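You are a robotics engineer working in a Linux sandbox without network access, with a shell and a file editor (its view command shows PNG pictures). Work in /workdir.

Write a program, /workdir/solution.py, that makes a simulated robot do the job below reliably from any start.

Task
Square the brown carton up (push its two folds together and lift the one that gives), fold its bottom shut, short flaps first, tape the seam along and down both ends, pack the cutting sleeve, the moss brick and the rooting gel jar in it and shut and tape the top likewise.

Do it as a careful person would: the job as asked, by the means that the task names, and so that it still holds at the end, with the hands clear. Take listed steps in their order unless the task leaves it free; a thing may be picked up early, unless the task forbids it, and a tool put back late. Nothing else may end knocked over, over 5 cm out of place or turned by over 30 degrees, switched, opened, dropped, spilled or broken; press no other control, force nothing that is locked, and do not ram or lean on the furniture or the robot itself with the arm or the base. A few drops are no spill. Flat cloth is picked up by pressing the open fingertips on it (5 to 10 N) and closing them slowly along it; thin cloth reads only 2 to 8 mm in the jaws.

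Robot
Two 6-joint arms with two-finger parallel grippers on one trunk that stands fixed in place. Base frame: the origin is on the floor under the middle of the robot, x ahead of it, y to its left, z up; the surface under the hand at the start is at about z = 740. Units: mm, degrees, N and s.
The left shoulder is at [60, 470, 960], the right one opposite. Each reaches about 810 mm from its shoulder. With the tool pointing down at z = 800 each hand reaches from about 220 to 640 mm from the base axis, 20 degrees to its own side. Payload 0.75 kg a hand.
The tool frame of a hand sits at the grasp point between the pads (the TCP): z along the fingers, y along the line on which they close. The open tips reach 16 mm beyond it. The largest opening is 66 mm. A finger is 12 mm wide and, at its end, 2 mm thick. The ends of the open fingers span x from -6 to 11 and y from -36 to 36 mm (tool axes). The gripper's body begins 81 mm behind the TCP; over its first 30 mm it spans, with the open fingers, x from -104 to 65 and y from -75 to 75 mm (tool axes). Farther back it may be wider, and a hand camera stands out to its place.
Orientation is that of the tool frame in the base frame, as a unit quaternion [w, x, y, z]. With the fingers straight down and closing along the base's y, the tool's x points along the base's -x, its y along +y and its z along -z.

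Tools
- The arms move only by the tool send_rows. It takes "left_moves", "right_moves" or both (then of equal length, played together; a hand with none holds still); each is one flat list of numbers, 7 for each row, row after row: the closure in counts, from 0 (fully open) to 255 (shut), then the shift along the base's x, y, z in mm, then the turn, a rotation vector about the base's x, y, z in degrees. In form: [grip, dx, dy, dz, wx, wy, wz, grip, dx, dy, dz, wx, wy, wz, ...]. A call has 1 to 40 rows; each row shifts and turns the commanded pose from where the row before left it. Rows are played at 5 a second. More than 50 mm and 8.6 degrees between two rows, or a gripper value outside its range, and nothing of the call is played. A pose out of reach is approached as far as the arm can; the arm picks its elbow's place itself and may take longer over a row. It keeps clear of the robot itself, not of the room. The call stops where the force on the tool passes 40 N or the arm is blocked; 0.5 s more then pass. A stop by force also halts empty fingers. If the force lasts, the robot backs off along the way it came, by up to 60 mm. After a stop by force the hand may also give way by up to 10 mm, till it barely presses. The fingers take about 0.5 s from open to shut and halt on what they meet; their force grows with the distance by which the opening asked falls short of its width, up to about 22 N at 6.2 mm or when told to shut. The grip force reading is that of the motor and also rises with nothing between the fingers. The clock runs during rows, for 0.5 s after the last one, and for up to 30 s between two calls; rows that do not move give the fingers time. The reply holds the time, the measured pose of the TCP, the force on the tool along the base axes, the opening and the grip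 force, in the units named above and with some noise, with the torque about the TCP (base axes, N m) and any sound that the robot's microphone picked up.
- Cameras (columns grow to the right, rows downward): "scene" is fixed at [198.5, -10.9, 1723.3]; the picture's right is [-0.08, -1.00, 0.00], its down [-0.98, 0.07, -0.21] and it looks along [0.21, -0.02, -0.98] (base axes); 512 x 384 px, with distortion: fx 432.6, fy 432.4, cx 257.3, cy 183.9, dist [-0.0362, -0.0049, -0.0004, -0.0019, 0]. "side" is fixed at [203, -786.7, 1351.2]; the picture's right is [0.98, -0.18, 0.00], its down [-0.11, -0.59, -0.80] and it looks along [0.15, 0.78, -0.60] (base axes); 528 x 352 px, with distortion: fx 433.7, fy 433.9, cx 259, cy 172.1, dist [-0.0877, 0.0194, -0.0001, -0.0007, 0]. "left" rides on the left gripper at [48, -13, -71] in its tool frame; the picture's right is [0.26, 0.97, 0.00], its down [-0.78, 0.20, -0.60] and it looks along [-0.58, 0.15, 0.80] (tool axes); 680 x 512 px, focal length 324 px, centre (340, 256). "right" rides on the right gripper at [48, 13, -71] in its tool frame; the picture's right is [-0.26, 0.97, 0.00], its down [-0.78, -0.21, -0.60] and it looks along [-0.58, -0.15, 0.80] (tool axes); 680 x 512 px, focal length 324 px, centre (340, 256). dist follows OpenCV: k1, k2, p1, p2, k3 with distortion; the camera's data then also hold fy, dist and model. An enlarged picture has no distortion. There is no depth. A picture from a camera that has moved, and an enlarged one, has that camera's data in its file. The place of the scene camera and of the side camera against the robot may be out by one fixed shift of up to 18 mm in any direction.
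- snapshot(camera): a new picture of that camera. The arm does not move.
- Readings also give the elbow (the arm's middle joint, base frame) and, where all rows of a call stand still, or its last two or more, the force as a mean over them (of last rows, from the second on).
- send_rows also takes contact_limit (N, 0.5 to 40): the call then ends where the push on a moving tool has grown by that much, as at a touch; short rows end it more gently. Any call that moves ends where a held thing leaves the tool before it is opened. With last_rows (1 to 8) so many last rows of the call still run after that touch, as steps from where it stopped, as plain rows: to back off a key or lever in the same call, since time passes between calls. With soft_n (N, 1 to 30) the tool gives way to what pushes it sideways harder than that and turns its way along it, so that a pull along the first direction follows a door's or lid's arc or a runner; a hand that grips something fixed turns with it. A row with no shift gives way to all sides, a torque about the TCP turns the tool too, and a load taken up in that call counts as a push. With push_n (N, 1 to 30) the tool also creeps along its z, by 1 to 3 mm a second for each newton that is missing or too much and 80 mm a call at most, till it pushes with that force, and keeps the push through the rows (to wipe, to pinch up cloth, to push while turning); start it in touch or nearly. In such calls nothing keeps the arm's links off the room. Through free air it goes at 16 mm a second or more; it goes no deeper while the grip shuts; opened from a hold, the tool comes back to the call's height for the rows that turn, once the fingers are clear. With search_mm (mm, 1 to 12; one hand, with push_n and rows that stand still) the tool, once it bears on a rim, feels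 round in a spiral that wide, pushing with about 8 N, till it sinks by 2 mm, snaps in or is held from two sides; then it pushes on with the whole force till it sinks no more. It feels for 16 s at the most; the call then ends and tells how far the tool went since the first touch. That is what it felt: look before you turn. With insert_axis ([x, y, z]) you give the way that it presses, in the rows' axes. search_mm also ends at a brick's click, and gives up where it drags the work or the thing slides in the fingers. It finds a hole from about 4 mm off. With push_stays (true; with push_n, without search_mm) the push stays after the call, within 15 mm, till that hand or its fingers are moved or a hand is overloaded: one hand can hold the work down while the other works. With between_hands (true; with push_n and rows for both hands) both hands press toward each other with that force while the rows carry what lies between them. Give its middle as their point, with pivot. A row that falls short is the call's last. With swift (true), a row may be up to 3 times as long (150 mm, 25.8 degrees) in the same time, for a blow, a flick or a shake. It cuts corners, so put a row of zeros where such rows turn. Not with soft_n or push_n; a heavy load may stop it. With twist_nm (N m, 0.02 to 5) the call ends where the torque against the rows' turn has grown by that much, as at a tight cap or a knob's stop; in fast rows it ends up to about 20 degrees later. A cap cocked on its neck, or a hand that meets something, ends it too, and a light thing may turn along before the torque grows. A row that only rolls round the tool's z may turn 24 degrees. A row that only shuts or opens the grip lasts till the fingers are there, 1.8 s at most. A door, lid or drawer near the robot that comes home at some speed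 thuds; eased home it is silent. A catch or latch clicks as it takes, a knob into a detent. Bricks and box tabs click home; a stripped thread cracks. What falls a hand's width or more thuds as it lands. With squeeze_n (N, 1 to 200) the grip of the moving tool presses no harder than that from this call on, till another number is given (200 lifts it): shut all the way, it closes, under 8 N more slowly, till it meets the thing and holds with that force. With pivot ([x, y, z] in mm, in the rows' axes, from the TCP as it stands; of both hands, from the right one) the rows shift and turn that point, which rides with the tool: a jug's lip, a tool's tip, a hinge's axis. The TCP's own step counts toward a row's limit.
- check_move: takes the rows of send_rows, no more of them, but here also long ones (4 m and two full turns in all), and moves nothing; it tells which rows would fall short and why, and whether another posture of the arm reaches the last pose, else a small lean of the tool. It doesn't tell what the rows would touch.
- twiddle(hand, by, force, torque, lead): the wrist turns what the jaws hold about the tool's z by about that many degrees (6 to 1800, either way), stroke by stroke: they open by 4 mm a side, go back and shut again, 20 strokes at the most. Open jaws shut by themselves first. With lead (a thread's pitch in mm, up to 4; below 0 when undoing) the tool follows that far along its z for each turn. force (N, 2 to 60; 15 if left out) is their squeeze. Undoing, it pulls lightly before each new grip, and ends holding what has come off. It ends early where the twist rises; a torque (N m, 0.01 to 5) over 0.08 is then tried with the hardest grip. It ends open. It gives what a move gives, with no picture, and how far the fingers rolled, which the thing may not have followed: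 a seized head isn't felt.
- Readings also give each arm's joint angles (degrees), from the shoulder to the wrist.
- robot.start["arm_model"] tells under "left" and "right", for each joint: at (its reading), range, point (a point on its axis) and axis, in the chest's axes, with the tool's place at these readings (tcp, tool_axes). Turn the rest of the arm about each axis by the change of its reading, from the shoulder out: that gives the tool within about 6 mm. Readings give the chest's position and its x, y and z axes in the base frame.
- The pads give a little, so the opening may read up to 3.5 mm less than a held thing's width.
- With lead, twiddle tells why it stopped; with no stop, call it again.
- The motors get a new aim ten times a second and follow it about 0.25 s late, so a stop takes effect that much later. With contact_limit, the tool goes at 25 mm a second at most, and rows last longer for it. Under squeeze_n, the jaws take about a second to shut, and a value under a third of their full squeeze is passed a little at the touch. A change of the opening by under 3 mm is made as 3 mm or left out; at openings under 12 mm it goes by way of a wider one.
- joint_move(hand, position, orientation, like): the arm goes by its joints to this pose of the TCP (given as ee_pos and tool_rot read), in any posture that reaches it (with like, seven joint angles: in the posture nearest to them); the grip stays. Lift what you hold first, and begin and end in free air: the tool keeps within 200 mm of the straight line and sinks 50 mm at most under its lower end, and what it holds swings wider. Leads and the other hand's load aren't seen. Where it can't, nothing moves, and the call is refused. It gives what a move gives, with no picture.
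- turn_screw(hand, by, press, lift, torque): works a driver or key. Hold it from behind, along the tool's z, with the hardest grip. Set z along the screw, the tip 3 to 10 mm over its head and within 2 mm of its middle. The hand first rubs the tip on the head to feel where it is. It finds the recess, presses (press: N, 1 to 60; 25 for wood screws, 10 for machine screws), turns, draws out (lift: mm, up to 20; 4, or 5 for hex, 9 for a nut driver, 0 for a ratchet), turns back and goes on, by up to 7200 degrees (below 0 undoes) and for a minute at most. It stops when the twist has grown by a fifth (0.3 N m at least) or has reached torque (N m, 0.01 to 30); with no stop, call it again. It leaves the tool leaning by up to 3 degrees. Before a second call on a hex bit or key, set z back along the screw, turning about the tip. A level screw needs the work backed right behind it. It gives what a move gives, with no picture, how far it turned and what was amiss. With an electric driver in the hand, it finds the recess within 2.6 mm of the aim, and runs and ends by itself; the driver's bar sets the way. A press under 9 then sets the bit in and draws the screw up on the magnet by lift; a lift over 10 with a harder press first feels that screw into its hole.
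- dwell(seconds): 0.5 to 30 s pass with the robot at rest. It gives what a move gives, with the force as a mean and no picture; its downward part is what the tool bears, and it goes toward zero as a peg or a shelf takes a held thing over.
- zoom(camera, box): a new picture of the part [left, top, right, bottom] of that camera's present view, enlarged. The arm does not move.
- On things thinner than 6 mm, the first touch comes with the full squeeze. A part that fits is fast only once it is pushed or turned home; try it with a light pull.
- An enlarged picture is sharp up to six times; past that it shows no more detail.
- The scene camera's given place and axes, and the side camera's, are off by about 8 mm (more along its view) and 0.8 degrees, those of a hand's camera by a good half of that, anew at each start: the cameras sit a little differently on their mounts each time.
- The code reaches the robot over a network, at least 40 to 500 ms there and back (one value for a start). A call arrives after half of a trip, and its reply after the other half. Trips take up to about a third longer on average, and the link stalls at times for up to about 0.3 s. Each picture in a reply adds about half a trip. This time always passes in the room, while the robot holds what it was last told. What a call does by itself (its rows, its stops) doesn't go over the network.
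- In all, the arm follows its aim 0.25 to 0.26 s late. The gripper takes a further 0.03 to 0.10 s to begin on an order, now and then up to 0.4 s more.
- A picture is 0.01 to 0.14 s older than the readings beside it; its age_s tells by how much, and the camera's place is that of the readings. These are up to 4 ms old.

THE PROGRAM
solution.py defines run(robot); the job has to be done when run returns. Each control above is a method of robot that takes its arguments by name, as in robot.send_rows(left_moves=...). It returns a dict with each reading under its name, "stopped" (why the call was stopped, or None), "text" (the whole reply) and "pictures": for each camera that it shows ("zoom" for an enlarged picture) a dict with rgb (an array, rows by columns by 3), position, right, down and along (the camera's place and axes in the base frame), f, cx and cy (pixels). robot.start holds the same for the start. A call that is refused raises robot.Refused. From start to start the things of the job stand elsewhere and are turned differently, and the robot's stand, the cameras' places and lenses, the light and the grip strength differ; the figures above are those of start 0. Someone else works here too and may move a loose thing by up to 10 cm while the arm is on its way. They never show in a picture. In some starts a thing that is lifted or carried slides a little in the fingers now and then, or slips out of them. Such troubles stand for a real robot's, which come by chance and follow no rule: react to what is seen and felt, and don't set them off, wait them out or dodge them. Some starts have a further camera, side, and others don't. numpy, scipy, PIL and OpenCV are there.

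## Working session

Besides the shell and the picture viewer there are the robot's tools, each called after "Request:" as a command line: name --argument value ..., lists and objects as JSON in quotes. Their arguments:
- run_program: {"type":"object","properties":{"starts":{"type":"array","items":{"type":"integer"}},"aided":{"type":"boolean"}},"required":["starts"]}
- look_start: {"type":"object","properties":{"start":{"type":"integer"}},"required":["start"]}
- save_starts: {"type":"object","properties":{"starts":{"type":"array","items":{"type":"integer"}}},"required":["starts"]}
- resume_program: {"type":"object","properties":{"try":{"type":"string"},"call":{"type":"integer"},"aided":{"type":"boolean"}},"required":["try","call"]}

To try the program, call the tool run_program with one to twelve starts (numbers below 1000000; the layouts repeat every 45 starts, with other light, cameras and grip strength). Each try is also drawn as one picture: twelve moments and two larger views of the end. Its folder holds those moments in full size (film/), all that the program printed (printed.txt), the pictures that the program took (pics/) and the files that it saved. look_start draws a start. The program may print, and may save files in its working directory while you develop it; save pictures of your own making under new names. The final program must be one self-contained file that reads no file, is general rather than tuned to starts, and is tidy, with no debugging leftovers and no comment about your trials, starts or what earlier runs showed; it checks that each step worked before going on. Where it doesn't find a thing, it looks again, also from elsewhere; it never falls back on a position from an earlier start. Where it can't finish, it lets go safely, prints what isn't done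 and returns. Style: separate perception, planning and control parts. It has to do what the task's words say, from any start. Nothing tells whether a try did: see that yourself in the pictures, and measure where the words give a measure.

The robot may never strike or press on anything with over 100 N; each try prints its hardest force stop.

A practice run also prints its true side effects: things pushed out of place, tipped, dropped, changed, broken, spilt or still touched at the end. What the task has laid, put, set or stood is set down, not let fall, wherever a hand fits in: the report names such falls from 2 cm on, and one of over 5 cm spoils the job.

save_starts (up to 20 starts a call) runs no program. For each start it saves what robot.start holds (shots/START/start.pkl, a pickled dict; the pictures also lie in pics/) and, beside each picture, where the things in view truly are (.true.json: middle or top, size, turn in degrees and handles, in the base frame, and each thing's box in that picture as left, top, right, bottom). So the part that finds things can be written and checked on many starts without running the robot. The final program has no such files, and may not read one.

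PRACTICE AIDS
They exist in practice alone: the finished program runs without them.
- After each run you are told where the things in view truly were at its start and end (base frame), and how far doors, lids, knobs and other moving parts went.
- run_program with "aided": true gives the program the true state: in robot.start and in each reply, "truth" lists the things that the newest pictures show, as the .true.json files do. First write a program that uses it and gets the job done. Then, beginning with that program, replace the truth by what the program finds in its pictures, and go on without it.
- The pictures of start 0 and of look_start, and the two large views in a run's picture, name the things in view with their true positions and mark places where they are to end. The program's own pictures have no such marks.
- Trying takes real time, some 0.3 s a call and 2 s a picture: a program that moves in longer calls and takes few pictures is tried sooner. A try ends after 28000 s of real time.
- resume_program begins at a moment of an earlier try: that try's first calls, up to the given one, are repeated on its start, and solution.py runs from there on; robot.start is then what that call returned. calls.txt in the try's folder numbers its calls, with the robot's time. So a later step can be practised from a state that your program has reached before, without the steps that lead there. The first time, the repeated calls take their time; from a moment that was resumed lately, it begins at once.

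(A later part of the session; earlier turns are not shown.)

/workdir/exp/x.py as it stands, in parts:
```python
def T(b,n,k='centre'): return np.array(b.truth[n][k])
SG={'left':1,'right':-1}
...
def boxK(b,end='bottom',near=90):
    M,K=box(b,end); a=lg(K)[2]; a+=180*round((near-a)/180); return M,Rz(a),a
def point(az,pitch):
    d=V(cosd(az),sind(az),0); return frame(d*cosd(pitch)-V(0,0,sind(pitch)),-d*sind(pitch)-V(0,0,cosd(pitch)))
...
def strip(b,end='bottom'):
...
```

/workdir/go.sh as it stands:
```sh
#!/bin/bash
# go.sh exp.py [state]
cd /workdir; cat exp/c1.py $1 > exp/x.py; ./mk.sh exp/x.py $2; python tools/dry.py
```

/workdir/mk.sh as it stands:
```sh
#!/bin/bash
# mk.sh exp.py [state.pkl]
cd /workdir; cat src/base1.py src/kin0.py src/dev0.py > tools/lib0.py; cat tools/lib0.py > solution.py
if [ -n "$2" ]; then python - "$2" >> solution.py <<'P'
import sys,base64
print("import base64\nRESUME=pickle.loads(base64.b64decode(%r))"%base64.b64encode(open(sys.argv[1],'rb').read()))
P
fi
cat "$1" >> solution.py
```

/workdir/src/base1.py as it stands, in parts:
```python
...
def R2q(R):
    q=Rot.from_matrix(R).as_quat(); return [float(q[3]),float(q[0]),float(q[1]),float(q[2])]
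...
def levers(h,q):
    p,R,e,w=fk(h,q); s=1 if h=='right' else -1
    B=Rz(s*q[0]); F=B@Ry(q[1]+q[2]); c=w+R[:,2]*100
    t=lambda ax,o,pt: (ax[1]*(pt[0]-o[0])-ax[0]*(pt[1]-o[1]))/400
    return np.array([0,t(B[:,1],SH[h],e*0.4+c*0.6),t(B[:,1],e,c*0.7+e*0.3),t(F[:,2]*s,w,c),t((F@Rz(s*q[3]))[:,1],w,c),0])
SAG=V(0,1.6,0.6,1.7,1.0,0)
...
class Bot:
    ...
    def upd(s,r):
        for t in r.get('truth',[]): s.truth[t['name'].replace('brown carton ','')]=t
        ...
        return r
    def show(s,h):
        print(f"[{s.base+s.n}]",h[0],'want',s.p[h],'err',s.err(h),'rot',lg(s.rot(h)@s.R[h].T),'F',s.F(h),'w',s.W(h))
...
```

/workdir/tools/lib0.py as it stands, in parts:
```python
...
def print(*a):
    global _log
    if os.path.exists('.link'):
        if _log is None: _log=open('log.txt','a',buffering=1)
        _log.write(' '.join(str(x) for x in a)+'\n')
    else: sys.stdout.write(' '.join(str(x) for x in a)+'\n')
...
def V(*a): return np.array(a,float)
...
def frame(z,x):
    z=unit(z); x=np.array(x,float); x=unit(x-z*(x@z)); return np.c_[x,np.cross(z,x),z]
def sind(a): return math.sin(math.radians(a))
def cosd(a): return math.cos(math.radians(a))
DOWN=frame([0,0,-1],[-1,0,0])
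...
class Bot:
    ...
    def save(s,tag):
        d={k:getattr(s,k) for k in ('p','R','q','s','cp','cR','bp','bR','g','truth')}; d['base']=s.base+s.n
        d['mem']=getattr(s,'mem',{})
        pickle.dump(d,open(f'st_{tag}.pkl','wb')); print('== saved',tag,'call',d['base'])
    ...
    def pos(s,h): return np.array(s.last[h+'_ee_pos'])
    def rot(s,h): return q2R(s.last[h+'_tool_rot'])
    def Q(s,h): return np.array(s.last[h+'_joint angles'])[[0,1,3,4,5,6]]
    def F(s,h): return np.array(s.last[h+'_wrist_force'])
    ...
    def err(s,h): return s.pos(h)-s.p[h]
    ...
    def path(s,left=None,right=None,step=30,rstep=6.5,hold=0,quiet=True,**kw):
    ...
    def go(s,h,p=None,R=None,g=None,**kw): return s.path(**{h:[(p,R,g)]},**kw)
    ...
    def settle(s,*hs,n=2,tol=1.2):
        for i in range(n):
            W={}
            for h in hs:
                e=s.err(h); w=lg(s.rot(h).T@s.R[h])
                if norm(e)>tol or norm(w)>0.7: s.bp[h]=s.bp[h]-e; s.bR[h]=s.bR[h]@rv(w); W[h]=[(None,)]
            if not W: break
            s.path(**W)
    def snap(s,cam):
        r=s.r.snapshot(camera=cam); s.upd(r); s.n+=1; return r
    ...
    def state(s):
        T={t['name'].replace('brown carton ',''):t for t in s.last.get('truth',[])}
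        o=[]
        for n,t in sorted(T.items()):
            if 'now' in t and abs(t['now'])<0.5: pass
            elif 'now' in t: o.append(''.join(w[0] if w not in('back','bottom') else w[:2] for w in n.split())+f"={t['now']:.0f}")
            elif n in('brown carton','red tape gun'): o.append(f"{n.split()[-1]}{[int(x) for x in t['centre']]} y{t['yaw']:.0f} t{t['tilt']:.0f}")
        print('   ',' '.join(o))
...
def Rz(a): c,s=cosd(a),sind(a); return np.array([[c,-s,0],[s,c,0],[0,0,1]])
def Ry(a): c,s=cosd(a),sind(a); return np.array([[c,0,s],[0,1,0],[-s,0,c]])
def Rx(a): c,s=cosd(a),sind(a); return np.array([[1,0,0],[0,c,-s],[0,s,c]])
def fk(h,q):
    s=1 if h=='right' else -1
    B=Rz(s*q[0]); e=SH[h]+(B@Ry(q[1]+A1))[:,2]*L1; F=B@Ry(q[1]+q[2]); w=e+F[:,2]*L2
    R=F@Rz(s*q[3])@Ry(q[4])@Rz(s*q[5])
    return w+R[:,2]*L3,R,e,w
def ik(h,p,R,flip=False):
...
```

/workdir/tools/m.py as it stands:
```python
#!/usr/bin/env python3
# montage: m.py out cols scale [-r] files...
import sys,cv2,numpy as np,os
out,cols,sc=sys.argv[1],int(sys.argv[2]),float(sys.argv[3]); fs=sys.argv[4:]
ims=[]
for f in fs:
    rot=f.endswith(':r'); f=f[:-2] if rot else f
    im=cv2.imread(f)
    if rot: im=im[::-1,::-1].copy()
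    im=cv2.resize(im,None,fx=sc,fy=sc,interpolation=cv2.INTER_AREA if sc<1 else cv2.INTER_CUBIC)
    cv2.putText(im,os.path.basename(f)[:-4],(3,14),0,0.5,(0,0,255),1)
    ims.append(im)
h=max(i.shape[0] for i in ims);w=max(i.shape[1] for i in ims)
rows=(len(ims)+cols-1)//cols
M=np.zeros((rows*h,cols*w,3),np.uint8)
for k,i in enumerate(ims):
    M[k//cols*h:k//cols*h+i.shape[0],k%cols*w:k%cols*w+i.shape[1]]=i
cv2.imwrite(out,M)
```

View /workdir/view/a.png

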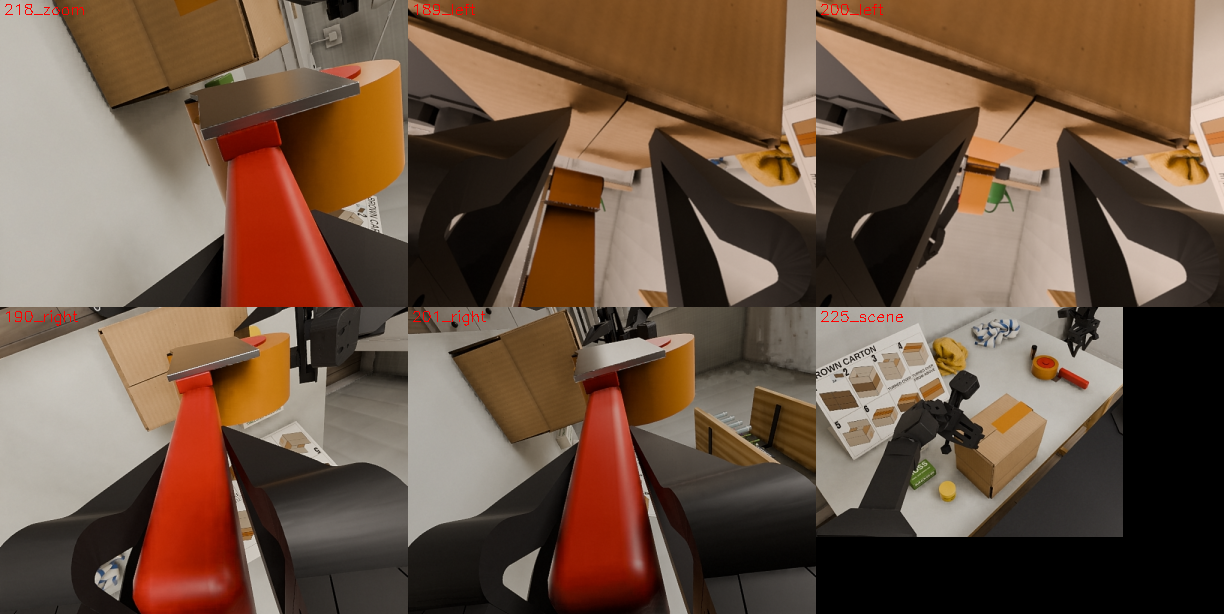

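```bash
cd /workdir
cat > exp/e32.py <<'E'
def stroke(b,M,a0,a1,half,M1,pre=2,z=-30,lift=70,yawk=0.5,g=255,pitch=45):
    def pose(h,C,a,out,up=0):
        n=V(-sind(a),cosd(a),0)*SG[h]; R=point(a*yawk-90*SG[h],pitch)
        return (C+n*(half+out)+V(0,0,z+up)-R@V(-4,0,16),R,g)
    b.path(**{h:[pose(h,M,a0,35,lift),pose(h,M,a0,25)] for h in H}); b.settle(*H)
    b.path(**{h:[pose(h,M,a0,3),pose(h,M,a0,-pre,3),pose(h,M,a0,-pre,6)] for h in H},step=6)
    for t in np.linspace(0,1,7):
        a=a0+(a1-a0)*t; b.path(**{h:[pose(h,M+(M1-M)*t,a,-pre,6)] for h in H},step=8,rstep=3)
        m,K,y=boxK(b,near=a); y=(y-a+45)%90-45+a; K=Rz(y)
        print(round(a),'box',m,round(y),'tips',*[K.T@(b.pos(h)+b.rot(h)@V(-4,0,16)-m) for h in H],'err',*[K.T@b.err(h) for h in H],b.truth['brown carton']['tilt'])
    b.path(**{h:[pose(h,M1,a1,-pre,0),pose(h,M1,a1,25),pose(h,M1,a1,35,lift)] for h in H},step=10); b.snap('scene'); print(boxK(b)[::2])
def run(robot):
    b=Bot(robot); b.snap('scene'); b.state()
    M,K,a=boxK(b); M1=V(385,-70,M[2]); dry=__name__=='dry'
    b.go('right',[400,-380,1020])
    stroke(b,M,a-90,45,113.5,M1,pre=4)
    M,K,a=boxK(b,near=-45)
    if dry: M,a=M1,-45
    stroke(b,M,a,45,78.5,M1,pre=4)
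    M,K,a=boxK(b,near=45)
    if dry: M,a=M1,45
    stroke(b,M,a-90,0,113.5,M1,pre=4,yawk=1,g=0,pitch=55)
    b.save('along')
E
./go.sh exp/e32.py runs/051_start43/st_half.pkl
```

```text
45 box [337.5 -71.  917. ] 0 tips [ -5.2  53.7 -24. ] [100.2 -51.7 -24. ] err [0. 0. 0.] [0. 0. 0.] 90
(array([337.5, -71. , 917. ]), np.float64(90.00000000000001))
Traceback (most recent call last):
  File "/workdir/tools/dry.py", line 20, in <module>
    try: G['run'](Fake()); print('dry ok')
         ~~~~~~~~^^^^^^^^
  File "<string>", line 280, in run
  File "<string>", line 263, in stroke
  File "<string>", line 82, in path
  File "<string>", line 64, in aim
RuntimeError: unreachable left [480.7  41.9 967.6]
```

```bash
cd /workdir; sed -i 's/M1=V(385,-70,M\[2\])/M1=V(360,-50,M[2])/' exp/e32.py; ./go.sh exp/e32.py runs/051_start43/st_half.pkl
```

```text
45 box [337.5 -71.  917. ] 0 tips [-30.2  73.7 -24. ] [ 75.2 -31.7 -24. ] err [0. 0. 0.] [0. 0. 0.] 90
(array([337.5, -71. , 917. ]), np.float64(90.00000000000001))
Traceback (most recent call last):
  File "/workdir/tools/dry.py", line 20, in <module>
    try: G['run'](Fake()); print('dry ok')
         ~~~~~~~~^^^^^^^^
  File "<string>", line 280, in run
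  File "<string>", line 263, in stroke
  File "<string>", line 82, in path
  File "<string>", line 64, in aim
RuntimeError: unreachable left [473.8  63.8 967.8]
```

```bash
cd /workdir; sed -i 's/,yawk=1,g=0,pitch=55)/)/' exp/e32.py; ./go.sh exp/e32.py runs/051_start43/st_half.pkl
```

```text
dry ok
```

Request:
resume_program --try "051_start43" --call 189 --aided true

```text
start 43: the program ran to its end; ended at 464 s after 41 calls; force stops 0; side effects: none; picture: runs/052_start43/film.png
truly, at the start (base frame, mm): brown carton middle [430.0, -145.0, 742.0], turned -90.0 degrees; cutting sleeve middle [560.0, 120.0, 759.0], turned -90.0 degrees; brown carton inside top [385.0, -145.0, 818.0], turned -90.0 degrees; moss brick middle [460.0, 120.0, 756.0], turned -90.0 degrees; rooting gel jar middle [360.0, 120.0, 760.0], turned -90.0 degrees; brown carton front bottom flap middle [341.0, -145.0, 742.0], turned to 0.0 degrees (shut 90.0, open 0.0); brown carton left bottom flap middle [345.0, -110.0, 748.0], turned to 0.0 degrees (shut 90.0, open 0.0); brown carton back bottom flap middle [341.0, -295.0, 751.0], turned to 0.0 degrees (shut 90.0, open 0.0); brown carton left wall middle [430.0, -110.0, 748.0], turned to 2.0 degrees (shut 90.0, open 0.0); brown carton back wall middle [430.0, -295.0, 751.0], turned to 178.0 degrees (shut 90.0, open 0.0); brown carton front top flap middle [519.0, -145.0, 742.0], turned to 0.0 degrees (shut 90.0, open 0.0); brown carton left top flap middle [515.0, -110.0, 748.0], turned to 0.0 degrees (shut 90.0, open 0.0); brown carton back top flap middle [519.0, -295.0, 751.0], turned to 0.0 degrees (shut 90.0, open 0.0); red tape gun middle [470.0, -560.0, 769.0], turned 0.0 degrees
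truly, at the end (base frame, mm): brown carton middle [503.0, -59.0, 866.0], turned 88.0 degrees; cutting sleeve middle [560.0, 120.0, 759.0], turned -90.0 degrees; brown carton inside top [426.0, -56.0, 911.0], turned 88.0 degrees; moss brick middle [465.0, 140.0, 756.0], turned -91.0 degrees; rooting gel jar middle [360.0, 120.0, 760.0], turned -90.0 degrees; brown carton left bottom flap middle [424.0, -128.0, 911.0], turned to 93.0 degrees (shut 90.0, open 0.0); brown carton right bottom flap middle [428.0, 20.0, 907.0], turned to 98.9 degrees (shut 90.0, open 0.0); brown carton right wall middle [430.0, 58.0, 866.0], turned to 88.4 degrees (shut 90.0, open 0.0); brown carton left wall middle [422.0, -166.0, 866.0], turned to 88.4 degrees (shut 90.0, open 0.0); brown carton back bottom flap middle [387.0, -51.0, 917.0], turned to 90.6 degrees (shut 90.0, open 0.0); brown carton back wall middle [349.0, -49.0, 866.0], turned to 91.6 degrees (shut 90.0, open 0.0); brown carton front bottom flap middle [464.0, -57.0, 917.0], turned to 90.3 degrees (shut 90.0, open 0.0); brown carton right top flap middle [430.0, 58.0, 782.0], turned to 0.0 degrees (shut 90.0, open 0.0); brown carton left top flap middle [422.0, -166.0, 782.0], turned to 0.1 degrees (shut 90.0, open 0.0); brown carton back top flap middle [350.0, -50.0, 778.0], turned to 1.0 degrees (shut 90.0, open 0.0); carton leaflet middle [760.0, 50.0, 873.0], turned -90.0 degrees
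truly, parts that move: brown carton front bottom flap turns from 90 (shut) to 0 (open) degrees: 0 at the start, 0 to 90.5 on the way, 90.3 at the end; brown carton left bottom flap turns from 90 (shut) to 0 (open) degrees: 0 at the start, 0 to 94.2 on the way, 93 at the end; brown carton back bottom flap turns from 90 (shut) to 0 (open) degrees: 0 at the start, 0 to 90.7 on the way, 90.6 at the end; brown carton left wall turns from 90 (shut) to 0 (open) degrees: 2 at the start, 2 to 88.6 on the way, 88.4 at the end; brown carton back wall turns from 90 (shut) to 0 (open) degrees: 178 at the start, 91.4 to 178 on the way, 91.6 at the end; brown carton front top flap turns from 90 (shut) to 0 (open) degrees: 0 at the start, -4.5 to 1.1 on the way, 1 at the end; brown carton left top flap turns from 90 (shut) to 0 (open) degrees: 0 at the start, 0 to 0.1 on the way, 0.1 at the end; brown carton back top flap turns from 90 (shut) to 0 (open) degrees: 0 at the start, 0 to 6.5 on the way, 1 at the end
```

```bash
cd /workdir; R=$(ls -d runs/* | sort -V | tail -1); cut -c1-150 $R/log.txt
```

```text
    babof=91 batf=1 baw=92 carton[261, -69, 866] y-90 t90 fbof=90 ftf=1 lbof=94 lw=88 gun[468, -563, 769] y-1 t0 rbof=99 rw=88
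0 box [337.5 -70.  917. ] 0 tips [  3.3 113.  -26.1] [   1.  -113.8  -27.8] err [ 3.3  4.5 -2. ] [ 0.9 -3.2 -3.7] 90
8 box [333.5 -68.  917. ] 5 tips [  7.9 113.3 -25.5] [  13.3 -113.7  -26. ] err [ 4.9  4.  -1.5] [ 0.6 -4.1 -1.9] 90
15 box [327.5 -69.  917. ] 13 tips [ 18.4 113.  -25.3] [  23.3 -114.4  -26. ] err [ 4.1  2.6 -1.3] [ 1.  -5.8 -1.9] 90
23 box [321.5 -73.  917. ] 21 tips [ 29.3 112.9 -26.1] [  34.1 -114.7  -25.3] err [ 2.4  1.5 -2.1] [ 1.  -7.  -1.2] 90
30 box [319.5 -78.5 917. ] 28 tips [ 35.5 113.7 -25.1] [  44.  -114.2  -25.1] err [ 0.1  0.8 -1.1] [ 0.7 -8.1 -1. ] 90
38 box [318.  -85.5 917. ] 37 tips [ 48.6 113.7 -26. ] [  51.5 -114.9  -25. ] err [-0.2  1.5 -1.9] [ 0.5 -7.8 -1. ] 90
45 box [316.  -94.5 917. ] 43 tips [ 57.8 113.9 -25.4] [  65.5 -114.8  -23.7] err [-0.7  1.8 -1.3] [-1.1 -7.7  0.4] 90
(array([316.5, -95. , 917. ]), np.float64(134.0))
-46 box [319.  -91.5 917. ] -46 tips [  2.3  77.2 -23. ] [  0.2 -79.5 -27. ] err [1.3 6.8 1.1] [-0.6 -0.7 -2.9] 90
-31 box [318. -79. 917.] -37 tips [  4.7  78.  -24.2] [ 16.9 -78.7 -25.7] err [ 2.9  7.2 -0.1] [-0.8 -1.2 -1.6] 90
-16 box [309.  -67.5 917. ] -22 tips [ 22.1  78.  -24.1] [ 33.4 -78.6 -25.8] err [5.  7.2 0. ] [ 0.1 -1.1 -1.7] 90
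0 box [298.5 -67.5 917. ] -6 tips [ 38.8  78.3 -25.2] [ 49.1 -77.9 -25.9] err [ 5.8  4.9 -1.2] [ 1.9 -2.9 -1.8] 90
15 box [295.5 -74.  917. ] 9 tips [ 48.1  78.3 -25.2] [ 61.  -78.5 -24.7] err [ 4.6  3.1 -1.2] [ 2.7 -5.4 -0.6] 90
30 box [306.  -83.5 917. ] 25 tips [ 48.3  79.6 -25.7] [ 62.3 -77.8 -24.4] err [ 1.3  1.5 -1.6] [ 2.4 -7.3 -0.3] 90
45 box [310.5 -96.5 917. ] 40 tips [ 60.5  79.7 -25.6] [ 75.3 -78.3 -24.3] err [-0.7  1.6 -1.5] [ 0.8 -7.8 -0.2] 90
(array([310., -96., 917.]), np.float64(40.0))
-50 box [311.5 -95.5 917. ] -50 tips [ -0.4 112.6 -23.5] [  -0.6 -112.8  -11.5] err [-0.1  4.4  0.5] [-0.  -1.7 12.6] 90
-42 box [327.5 -95.  917. ] -43 tips [-12.8 112.6 -24.5] [  -9.8 -113.   -10. ] err [ 0.8  4.5 -0.5] [-1.2 -2.1 14.1] 90
-33 box [347.5 -94.  917. ] -35 tips [-25.6 113.2 -24.1] [ -22.  -112.9  -10.2] err [ 2.1  4.7 -0.1] [-0.6 -2.4 13.9] 90
-25 box [367.5 -89.5 917. ] -27 tips [-38.4 113.8 -24.4] [ -33.6 -112.3  -10.5] err [ 1.8  4.3 -0.4] [-1.1 -2.8 13.7] 90
-17 box [388.  -80.5 917. ] -19 tips [-49.5 113.5 -25. ] [ -42.8 -112.9  -10. ] err [ 2.   4.3 -1.1] [-0.2 -3.2 14.1] 90
-8 box [408.  -68.5 917. ] -10 tips [-57.5 114.7 -25.9] [ -53.7 -111.7  -10.2] err [ 2.9  4.3 -1.9] [ 0.3 -3.1 13.9] 90
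0 box [425.5 -54.  917. ] -2 tips [-66.  114.4 -25.6] [ -61.4 -111.8  -10. ] err [ 3.3  3.3 -1.6] [ 0.1 -4.  14.1] 90
(array([426., -54., 917.]), np.float64(87.99999999999999))
== saved along call 230
```

```bash
cd /workdir
cat > exp/e33.py <<'E'
def run(robot):
    b=Bot(robot); b.snap('scene'); b.state()
    M,K,a=boxK(b); A=Rz(a-90); C0=M+[0,0,-66]; C1=V(400,-70,895); C2=V(400,-70,809)
    def pose(h,C,A,th,out,pitch=20):
        sg=SG[h]; p=pitch*(th/90-1)
        R=A@Ry(th-180)@point(-90*sg,p)
        return (C+A@V(0,sg*(113.5+out),0)-R@V(0,0,16),R,0)
    def tell(*x):
        t=b.truth['brown carton']; print(*x,t['centre'],t['yaw'],t['tilt'],b.truth['back wall']['centre'],'err',*[b.err(h) for h in H],'F',*[b.F(h) for h in H])
    up=lambda h,th:pose(h,C0+[0,0,90],A,th,60)
    b.path(**{h:[(up(h,180)[0],point(-90*SG[h],20),0)]+[(up(h,180)[0],point(-90*SG[h],20)@Rz(SG[h]*(180-th))) for th in (120,60,0)]+[pose(h,C0,A,0,30)] for h in H}); b.settle(*H); print(b.Q('left'),b.Q('right'))
    for out in (6,0,-4,-8): b.path(**{h:[pose(h,C0,A,0,out)] for h in H},step=5); tell(out)
    b.path(**{h:[pose(h,C0+[0,0,25],A,0,-8),pose(h,C1,np.eye(3),0,-8)] for h in H},step=8); tell('up'); b.path(**{h:[(None,)] for h in H},hold=20); tell('wait')
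    for th in range(30,181,30):
        b.path(**{h:[pose(h,C1,np.eye(3),t,-8) for t in (th-20,th-10,th)] for h in H},rstep=5); tell(th)
        if th==90: b.snap('scene')
    b.path(**{h:[pose(h,C2,np.eye(3),180,-8)] for h in H},step=8); tell('down'); b.snap('scene')
    b.path(**{h:[pose(h,C2,np.eye(3),180,40),pose(h,C2+[0,0,150],np.eye(3),180,60)] for h in H},step=12); b.snap('scene'); tell('off'); b.state(); b.save('flipped')
E
./go.sh exp/e33.py runs/052_start43/st_along.pkl
```

```text
    
Traceback (most recent call last):
  File "/workdir/tools/dry.py", line 20, in <module>
    try: G['run'](Fake()); print('dry ok')
         ~~~~~~~~^^^^^^^^
  File "<string>", line 269, in run
  File "<string>", line 82, in path
  File "<string>", line 65, in aim
RuntimeError: limit left [432.6 134.4 946.5] [  21.5   22.9  107.8   87.7   61.3 -180.1]
```

```bash
cd /workdir; sed -i 's/Ry(th-180)/Ry(180-th)/; s/Rz(SG\[h\]\*(180-th))/Rz(-SG[h]*(180-th))/' exp/e33.py; ./go.sh exp/e33.py runs/052_start43/st_along.pkl
```

```text
    
Traceback (most recent call last):
  File "/workdir/tools/dry.py", line 20, in <module>
    try: G['run'](Fake()); print('dry ok')
         ~~~~~~~~^^^^^^^^
  File "<string>", line 269, in run
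  File "<string>", line 82, in path
  File "<string>", line 65, in aim
RuntimeError: limit right [ 419.4 -242.4  946.5] [  6.9  22.9 118.  -97.1 -70.4 179.4]
```

```bash
cd /workdir; python - <<'P'
import sys; sys.path.insert(0,'tools')
from lib0 import *
def point(az,pitch):
    d=V(cosd(az),sind(az),0); return frame(d*cosd(pitch)-V(0,0,sind(pitch)),-d*sind(pitch)-V(0,0,cosd(pitch)))
for h,sg in (('left',1),('right',-1)):
  for z,p in ((809,20),(850,20),(895,0)):
    R=point(-90*sg,p); P=V(400,-70+sg*113,z)-R@V(0,0,16); print(h,z,ik(h,P,R),ik(h,P,R,True))
P
```

```text
left 809 [  33.4   43.2  105.   108.3   55.7 -147.8] [ 33.4  43.2 105.  -71.7 -55.7  32.2]
left 850 [  33.4   36.8  106.4  105.    54.3 -142.1] [ 33.4  36.8 106.4 -75.  -54.3  37.9]
left 895 [  31.8   40.5  107.3  117.7   73.7 -151.9] [ 31.8  40.5 107.3 -62.3 -73.7  28.1]
right 809 [  13.9   38.2  118.7   94.6   66.2 -155.4] [ 13.9  38.2 118.7 -85.4 -66.2  24.6]
right 850 [  13.9   30.9  120.3   92.1   65.9 -149.1] [ 13.9  30.9 120.3 -87.9 -65.9  30.9]
right 895 [  11.8   35.7  120.   100.8   85.2 -156.2] [ 11.8  35.7 120.  -79.2 -85.2  23.8]
```

```bash
cd /workdir; python - <<'P'
s=open('exp/e33.py').read()
i=s.index("    b.path(**{h:[(up(h,180)"); j=s.index("; b.settle(*H); print(b.Q")
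s=s[:i]+"    print(b.q,b.Q('left'),b.Q('right'))\n    b.path(**{h:[([380,-70+SG[h]*230,1010],point(-90*SG[h],85)),([380,-70+SG[h]*230,1010],DOWN),up(h,90),up(h,45),up(h,0),pose(h,C0,A,0,30)] for h in H})"+s[j:]
open('exp/e33.py','w').write(s)
P
./go.sh exp/e33.py runs/052_start43/st_along.pkl; python -c "
import pickle;print(pickle.load(open('runs/052_start43/st_along.pkl','rb'))['q'])"
```

```text
    
{'left': array([ 35.7,   8.1, 109.6,  53.3,  46. , -87.2]), 'right': array([  21.7,    5. ,  121.9, -122.2,  -51.3,   73.9])} [ 35.7   8.1 109.6  53.3  46.  -87.2] [  21.7    5.   121.9 -122.2  -51.3   73.9]
Traceback (most recent call last):
  File "/workdir/tools/dry.py", line 20, in <module>
    try: G['run'](Fake()); print('dry ok')
         ~~~~~~~~^^^^^^^^
  File "<string>", line 270, in run
  File "<string>", line 82, in path
  File "<string>", line 65, in aim
RuntimeError: limit right [ 380. -300. 1010.] [  25.9    2.   103.9 -175.   -72.6  114.4]

{'left': array([ 35.72192279,   8.08920324, 109.61465943,  53.32634749,
        46.03258178, -87.15119323]), 'right': array([  21.6574048 ,    4.962674  ,  121.88357954, -122.17147299,
        -51.33660612,   73.93620226])}
```

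```bash
cd /workdir; python - <<'P'
s=open('src/base1.py').read()
s=s.replace("    def show(s,h):","""    def jump(s,h,p,R,flip=False):
        p=np.array(p,float); q=ik(h,p+s.bp[h],R@s.bR[h],flip); pc,Rc=fk(h,q-SAG*levers(h,q))[:2]
        if __name__!='dry':
            s.last=s.r.joint_move(hand=h,position=[float(x) for x in pc],orientation=R2q(Rc),like=[float(x) for x in np.insert(q,2,0)]); s.upd(s.last); s.n+=1
        s.p[h],s.R[h],s.q[h],s.cp[h],s.cR[h]=p,R,q,pc,Rc; s.s[h]=np.zeros(6); s.show(h); print(s.Q(h),q)
    def show(s,h):""")
open('src/base1.py','w').write(s)
s=open('exp/e33.py').read()
s=s.replace("    b.path(**{h:[([380,-70+SG[h]*230,1010],point(-90*SG[h],85)),([380,-70+SG[h]*230,1010],DOWN),","    b.go('right',[400,-400,1020]); b.jump('right',[400,-400,1020],DOWN)\n    b.path(**{h:[([380,-70+SG[h]*260,1010],DOWN),")
open('exp/e33.py','w').write(s)
P
./go.sh exp/e33.py runs/052_start43/st_along.pkl
```

```text
dry ok
```

Request:
resume_program --try "052_start43" --call 230 --aided true

```text
start 43: the program ran to its end; ended at 515 s after 24 calls; force stops 0; side effects: none; picture: runs/053_start43/film.png
truly, at the start (base frame, mm): brown carton middle [430.0, -145.0, 742.0], turned -90.0 degrees; cutting sleeve middle [560.0, 120.0, 759.0], turned -90.0 degrees; brown carton inside top [385.0, -145.0, 818.0], turned -90.0 degrees; moss brick middle [460.0, 120.0, 756.0], turned -90.0 degrees; rooting gel jar middle [360.0, 120.0, 760.0], turned -90.0 degrees; brown carton front bottom flap middle [341.0, -145.0, 742.0], turned to 0.0 degrees (shut 90.0, open 0.0); brown carton left bottom flap middle [345.0, -110.0, 748.0], turned to 0.0 degrees (shut 90.0, open 0.0); brown carton back bottom flap middle [341.0,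 -295.0, 751.0], turned to 0.0 degrees (shut 90.0, open 0.0); brown carton left wall middle [430.0, -110.0, 748.0], turned to 2.0 degrees (shut 90.0, open 0.0); brown carton back wall middle [430.0, -295.0, 751.0], turned to 178.0 degrees (shut 90.0, open 0.0); brown carton front top flap middle [519.0, -145.0, 742.0], turned to 0.0 degrees (shut 90.0, open 0.0); brown carton left top flap middle [515.0, -110.0, 748.0], turned to 0.0 degrees (shut 90.0, open 0.0); brown carton back top flap middle [519.0, -295.0, 751.0], turned to 0.0 degrees (shut 90.0, open 0.0); red tape gun middle [470.0, -560.0, 769.0], turned 0.0 degrees
truly, at the end (base frame, mm): brown carton middle [606.0, -59.0, 866.0], turned 98.0 degrees; cutting sleeve middle [560.0, 123.0, 759.0], turned -89.0 degrees; brown carton inside top [530.0, -70.0, 911.0], turned 98.0 degrees; moss brick middle [465.0, 140.0, 756.0], turned -91.0 degrees; rooting gel jar middle [360.0, 120.0, 760.0], turned -90.0 degrees; brown carton right wall middle [514.0, 42.0, 866.0], turned to 88.4 degrees (shut 90.0, open 0.0); brown carton right bottom flap middle [519.0, 5.0, 908.0], turned to 98.6 degrees (shut 90.0, open 0.0); brown carton left bottom flap middle [541.0, -141.0, 912.0], turned to 92.0 degrees (shut 90.0, open 0.0); brown carton left wall middle [546.0, -179.0, 866.0], turned to 88.4 degrees (shut 90.0, open 0.0); brown carton back bottom flap middle [491.0, -72.0, 917.0], turned to 90.5 degrees (shut 90.0, open 0.0); brown carton back wall middle [454.0, -77.0, 866.0], turned to 91.6 degrees (shut 90.0, open 0.0); brown carton right top flap middle [514.0, 42.0, 782.0], turned to 0.3 degrees (shut 90.0, open 0.0); brown carton left top flap middle [546.0, -179.0, 782.0], turned to 0.1 degrees (shut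 90.0, open 0.0); brown carton front bottom flap middle [569.0, -65.0, 917.0], turned to 90.3 degrees (shut 90.0, open 0.0); brown carton back top flap middle [453.0, -77.0, 778.0], turned to -0.7 degrees (shut 90.0, open 0.0); red tape gun middle [468.0, -563.0, 769.0], turned -1.0 degrees
truly, parts that move: brown carton front bottom flap turns from 90 (shut) to 0 (open) degrees: 0 at the start, 0 to 90.4 on the way, 90.3 at the end; brown carton left bottom flap turns from 90 (shut) to 0 (open) degrees: 0 at the start, 0 to 94.1 on the way, 92 at the end; brown carton back bottom flap turns from 90 (shut) to 0 (open) degrees: 0 at the start, 0 to 90.7 on the way, 90.5 at the end; brown carton left wall turns from 90 (shut) to 0 (open) degrees: 2 at the start, 2 to 88.5 on the way, 88.4 at the end; brown carton back wall turns from 90 (shut) to 0 (open) degrees: 178 at the start, 91.5 to 178 on the way, 91.6 at the end; brown carton front top flap turns from 90 (shut) to 0 (open) degrees: 0 at the start, 0 to 1.1 on the way, 0.9 at the end; brown carton left top flap turns from 90 (shut) to 0 (open) degrees: 0 at the start, 0 to 0.1 on the way, 0.1 at the end; brown carton back top flap turns from 90 (shut) to 0 (open) degrees: 0 at the start, -14.4 to 1.1 on the way, -0.7 at the end
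```

```bash
cd /workdir; R=$(ls -d runs/* | sort -V | tail -1); cut -c1-250 $R/log.txt;  tools/m.py view/a.png 3 0.8 $(ls $R/pics/*scene.png | tail -3)
```

```text
    babof=91 batf=1 baw=92 carton[503, -59, 866] y88 t90 fbof=90 lbof=93 lw=88 rbof=99 rw=88
{'left': array([ 35.7,   8.1, 109.6,  53.3,  46. , -87.2]), 'right': array([  21.7,    5. ,  121.9, -122.2,  -51.3,   73.9])} [ 35.7   8.7 109.6  53.4  45.4 -87.6] [ 21.2  -0.6 118.3  51.9  56.1 -96.4]
[233] r want [ 400. -400. 1020.] err [ -1.8   3.3 -36.5] rot [0.6 0.7 0.1] F [-2.3 -1.1 -2.9] w 0.0
[ 11.8  -0.3 105.2   0.8  75.7  11.5] [ 11.9  -0.5 104.7   0.6  75.7  11.7]
[ 25.2  37.9 103.9  95.7  60.1  40.7] [ 11.1  31.8 117.9  90.3  66.4  32.9]
6 [503.0, -59.0, 866.0] 88.0 90 [349.0, -49.0, 866.0] err [-0.8  0.4  0.7] [ 0.3 -0.6  3. ] F [-6.3  4.7  2.9] [-5.9 -2.8  3.9]
0 [504.0, -55.0, 866.0] 90.0 90 [350.0, -51.0, 866.0] err [ 1.9  3.7 -0.6] [ 2.3 -3.7  2.2] F [-5.7  9.4  2.7] [-5.6 -8.1  4.6]
-4 [504.0, -55.0, 866.0] 90.0 90 [350.0, -51.0, 866.0] err [ 4.   7.6 -1.8] [ 3.9 -7.9  1.6] F [-6.4 13.6  4.1] [ -5.9 -13.1   3.7]
-8 [503.0, -56.0, 866.0] 89.0 90 [350.0, -50.0, 866.0] err [ 7.  11.6 -3.2] [  5.6 -11.9   0.4] F [-6.4 18.4  3.8] [ -7.8 -17.3   4.3]
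up [500.0, -68.0, 866.0] 91.0 90 [346.0, -68.0, 866.0] err [11.7 13.6 -3.3] [  6.5 -10.6  -1.3] F [ 9.  11.5 -4.8] [  6.4 -12.4  -5.5]
wait [500.0, -69.0, 866.0] 91.0 90 [346.0, -68.0, 866.0] err [10.2 13.3 -3. ] [  5.6 -11.   -0.6] F [ 6.1 11.9 -5. ] [  4.9 -12.6  -5.1]
30 [504.0, -68.0, 866.0] 92.0 90 [350.0, -68.0, 866.0] err [15.3 11.7  7.3] [ 10.1 -10.4  10. ] F [ 1.8 17.7 10.1] [  0.9 -18.   12. ]
60 [512.0, -68.0, 866.0] 91.0 90 [358.0, -68.0, 866.0] err [15.3 10.8 12.6] [ 9.5 -9.6  9.9] F [-3.6 16.2 11.6] [ -6.1 -11.5   9.8]
90 [522.0, -68.0, 865.0] 91.0 90 [368.0, -68.0, 865.0] err [11.7  8.5 11.9] [ 5.8 -7.7 10.7] F [-7.4 17.  13.4] [ -8.2 -13.2  11.6]
120 [536.0, -68.0, 866.0] 92.0 90 [382.0, -68.0, 866.0] err [8.5 6.9 7.2] [ 5.  -7.2  5.2] F [-2.3 11.5 -0.7] [-2.7 -8.9 -0.8]
150 [547.0, -67.0, 877.0] 92.0 94 [393.0, -68.0, 868.0] err [ 7.3  6.9 -1.5] [ 4.7 -6.7 -1.2] F [ 7.6  4.3 -5. ] [ 6.5 -6.6 -8.1]
180 [606.0, -59.0, 866.0] 98.0 90 [454.0, -77.0, 866.0] err [ 0.  -0.1  0.5] [ 0.6 -0.1  0.6] F [ 7.4 -4.2 -4.5] [ 7.   1.1 -4.4]
down [606.0, -59.0, 866.0] 98.0 90 [454.0, -77.0, 866.0] err [-1.4 -0.1  1.3] [0.6 0.3 3.6] F [-5.9  4.1  3.5] [-5.3 -2.1  6. ]
off [606.0, -59.0, 866.0] 98.0 90 [454.0, -77.0, 866.0] err [-0.5  1.3 -1.2] [ 0.1 -0.8 -0.2] F [-1.5  0.3 -4.5] [-0.1  0.3 -5.5]
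    babof=90 batf=-1 baw=92 carton[606, -59, 866] y98 t90 fbof=90 lbof=92 lw=88 gun[468, -563, 769] y-1 t0 rbof=99 rw=88
== saved flipped call 254
```

View /workdir/view/a.png

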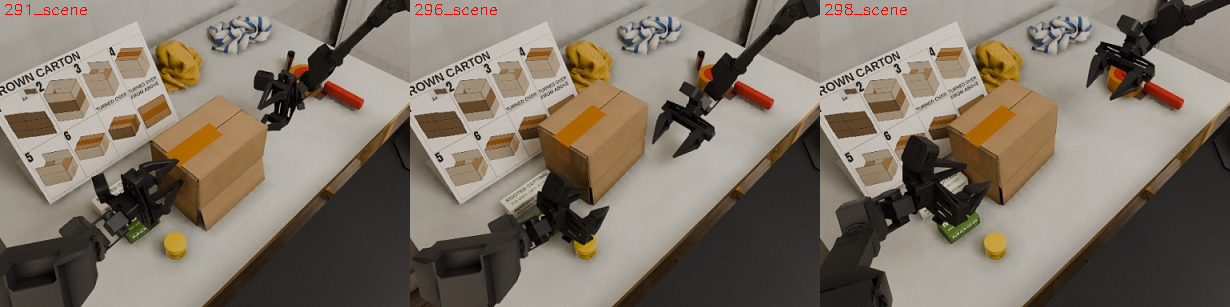

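```bash
cd /workdir
cat > exp/e34.py <<'E'
def run(robot):
    b=Bot(robot); b.snap('scene'); b.state()
    b.go('right',[400,-380,1020])
    def tell(*x):
        t=b.truth['brown carton']; print(*x,t['centre'],t['yaw'],t['tilt'],'err',*[b.err(h) for h in H],'F',*[b.F(h) for h in H])
    def test(name,Rf,tip,z,g,pre=8):
        M,K,a=boxK(b); A=Rz(a-90)
        def pose(h,out,up=0):
            R=A@Rf(SG[h]); return (M+A@V(0,SG[h]*(113.5+out),z+up)-R@tip(SG[h]),R,g)
        b.path(**{h:[pose(h,40,80),pose(h,20)] for h in H}); b.settle(*H)
        b.path(**{h:[pose(h,-pre)] for h in H},step=5); tell(name,'clamp')
        b.path(**{h:[pose(h,-pre,18)] for h in H},step=9); tell('  up')
        b.path(**{h:[(None,)] for h in H},hold=10); tell('  wait')
        b.path(**{h:[pose(h,-pre,0),pose(h,20),pose(h,40,80)] for h in H},step=8)
    test('closed side',lambda s:Rx(-40*s)@DOWN,lambda s:V(0,0,16),-45,255)
    test('vblock',lambda s:Rx(-40*s)@DOWN,lambda s:V(0,33*s,16),-35,0)
    test('vblock25',lambda s:Rx(-28*s)@DOWN,lambda s:V(0,33*s,16),-26,0)
    test('flat closed',lambda s:Rx(-85*s)@DOWN,lambda s:V(0,0,16),-50,255)
    M,K,a=boxK(b); R=K@Rz(180)@Ry(-40)@DOWN; tip=lambda z,x=0:(M+K@V(60+x,0,z)-R@V(0,0,16),R,90)
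    b.path(left=[(b.p['left']+[0,0,40],DOWN),tip(40)]); b.settle('left'); b.path(left=[tip(-5)],step=5); tell('pin')
    b.path(left=[tip(-5,-30)],step=5); tell('drag'); b.path(left=[tip(40,-30)],step=8)
E
./go.sh exp/e34.py runs/051_start43/st_half.pkl
```

```text
dry ok
```

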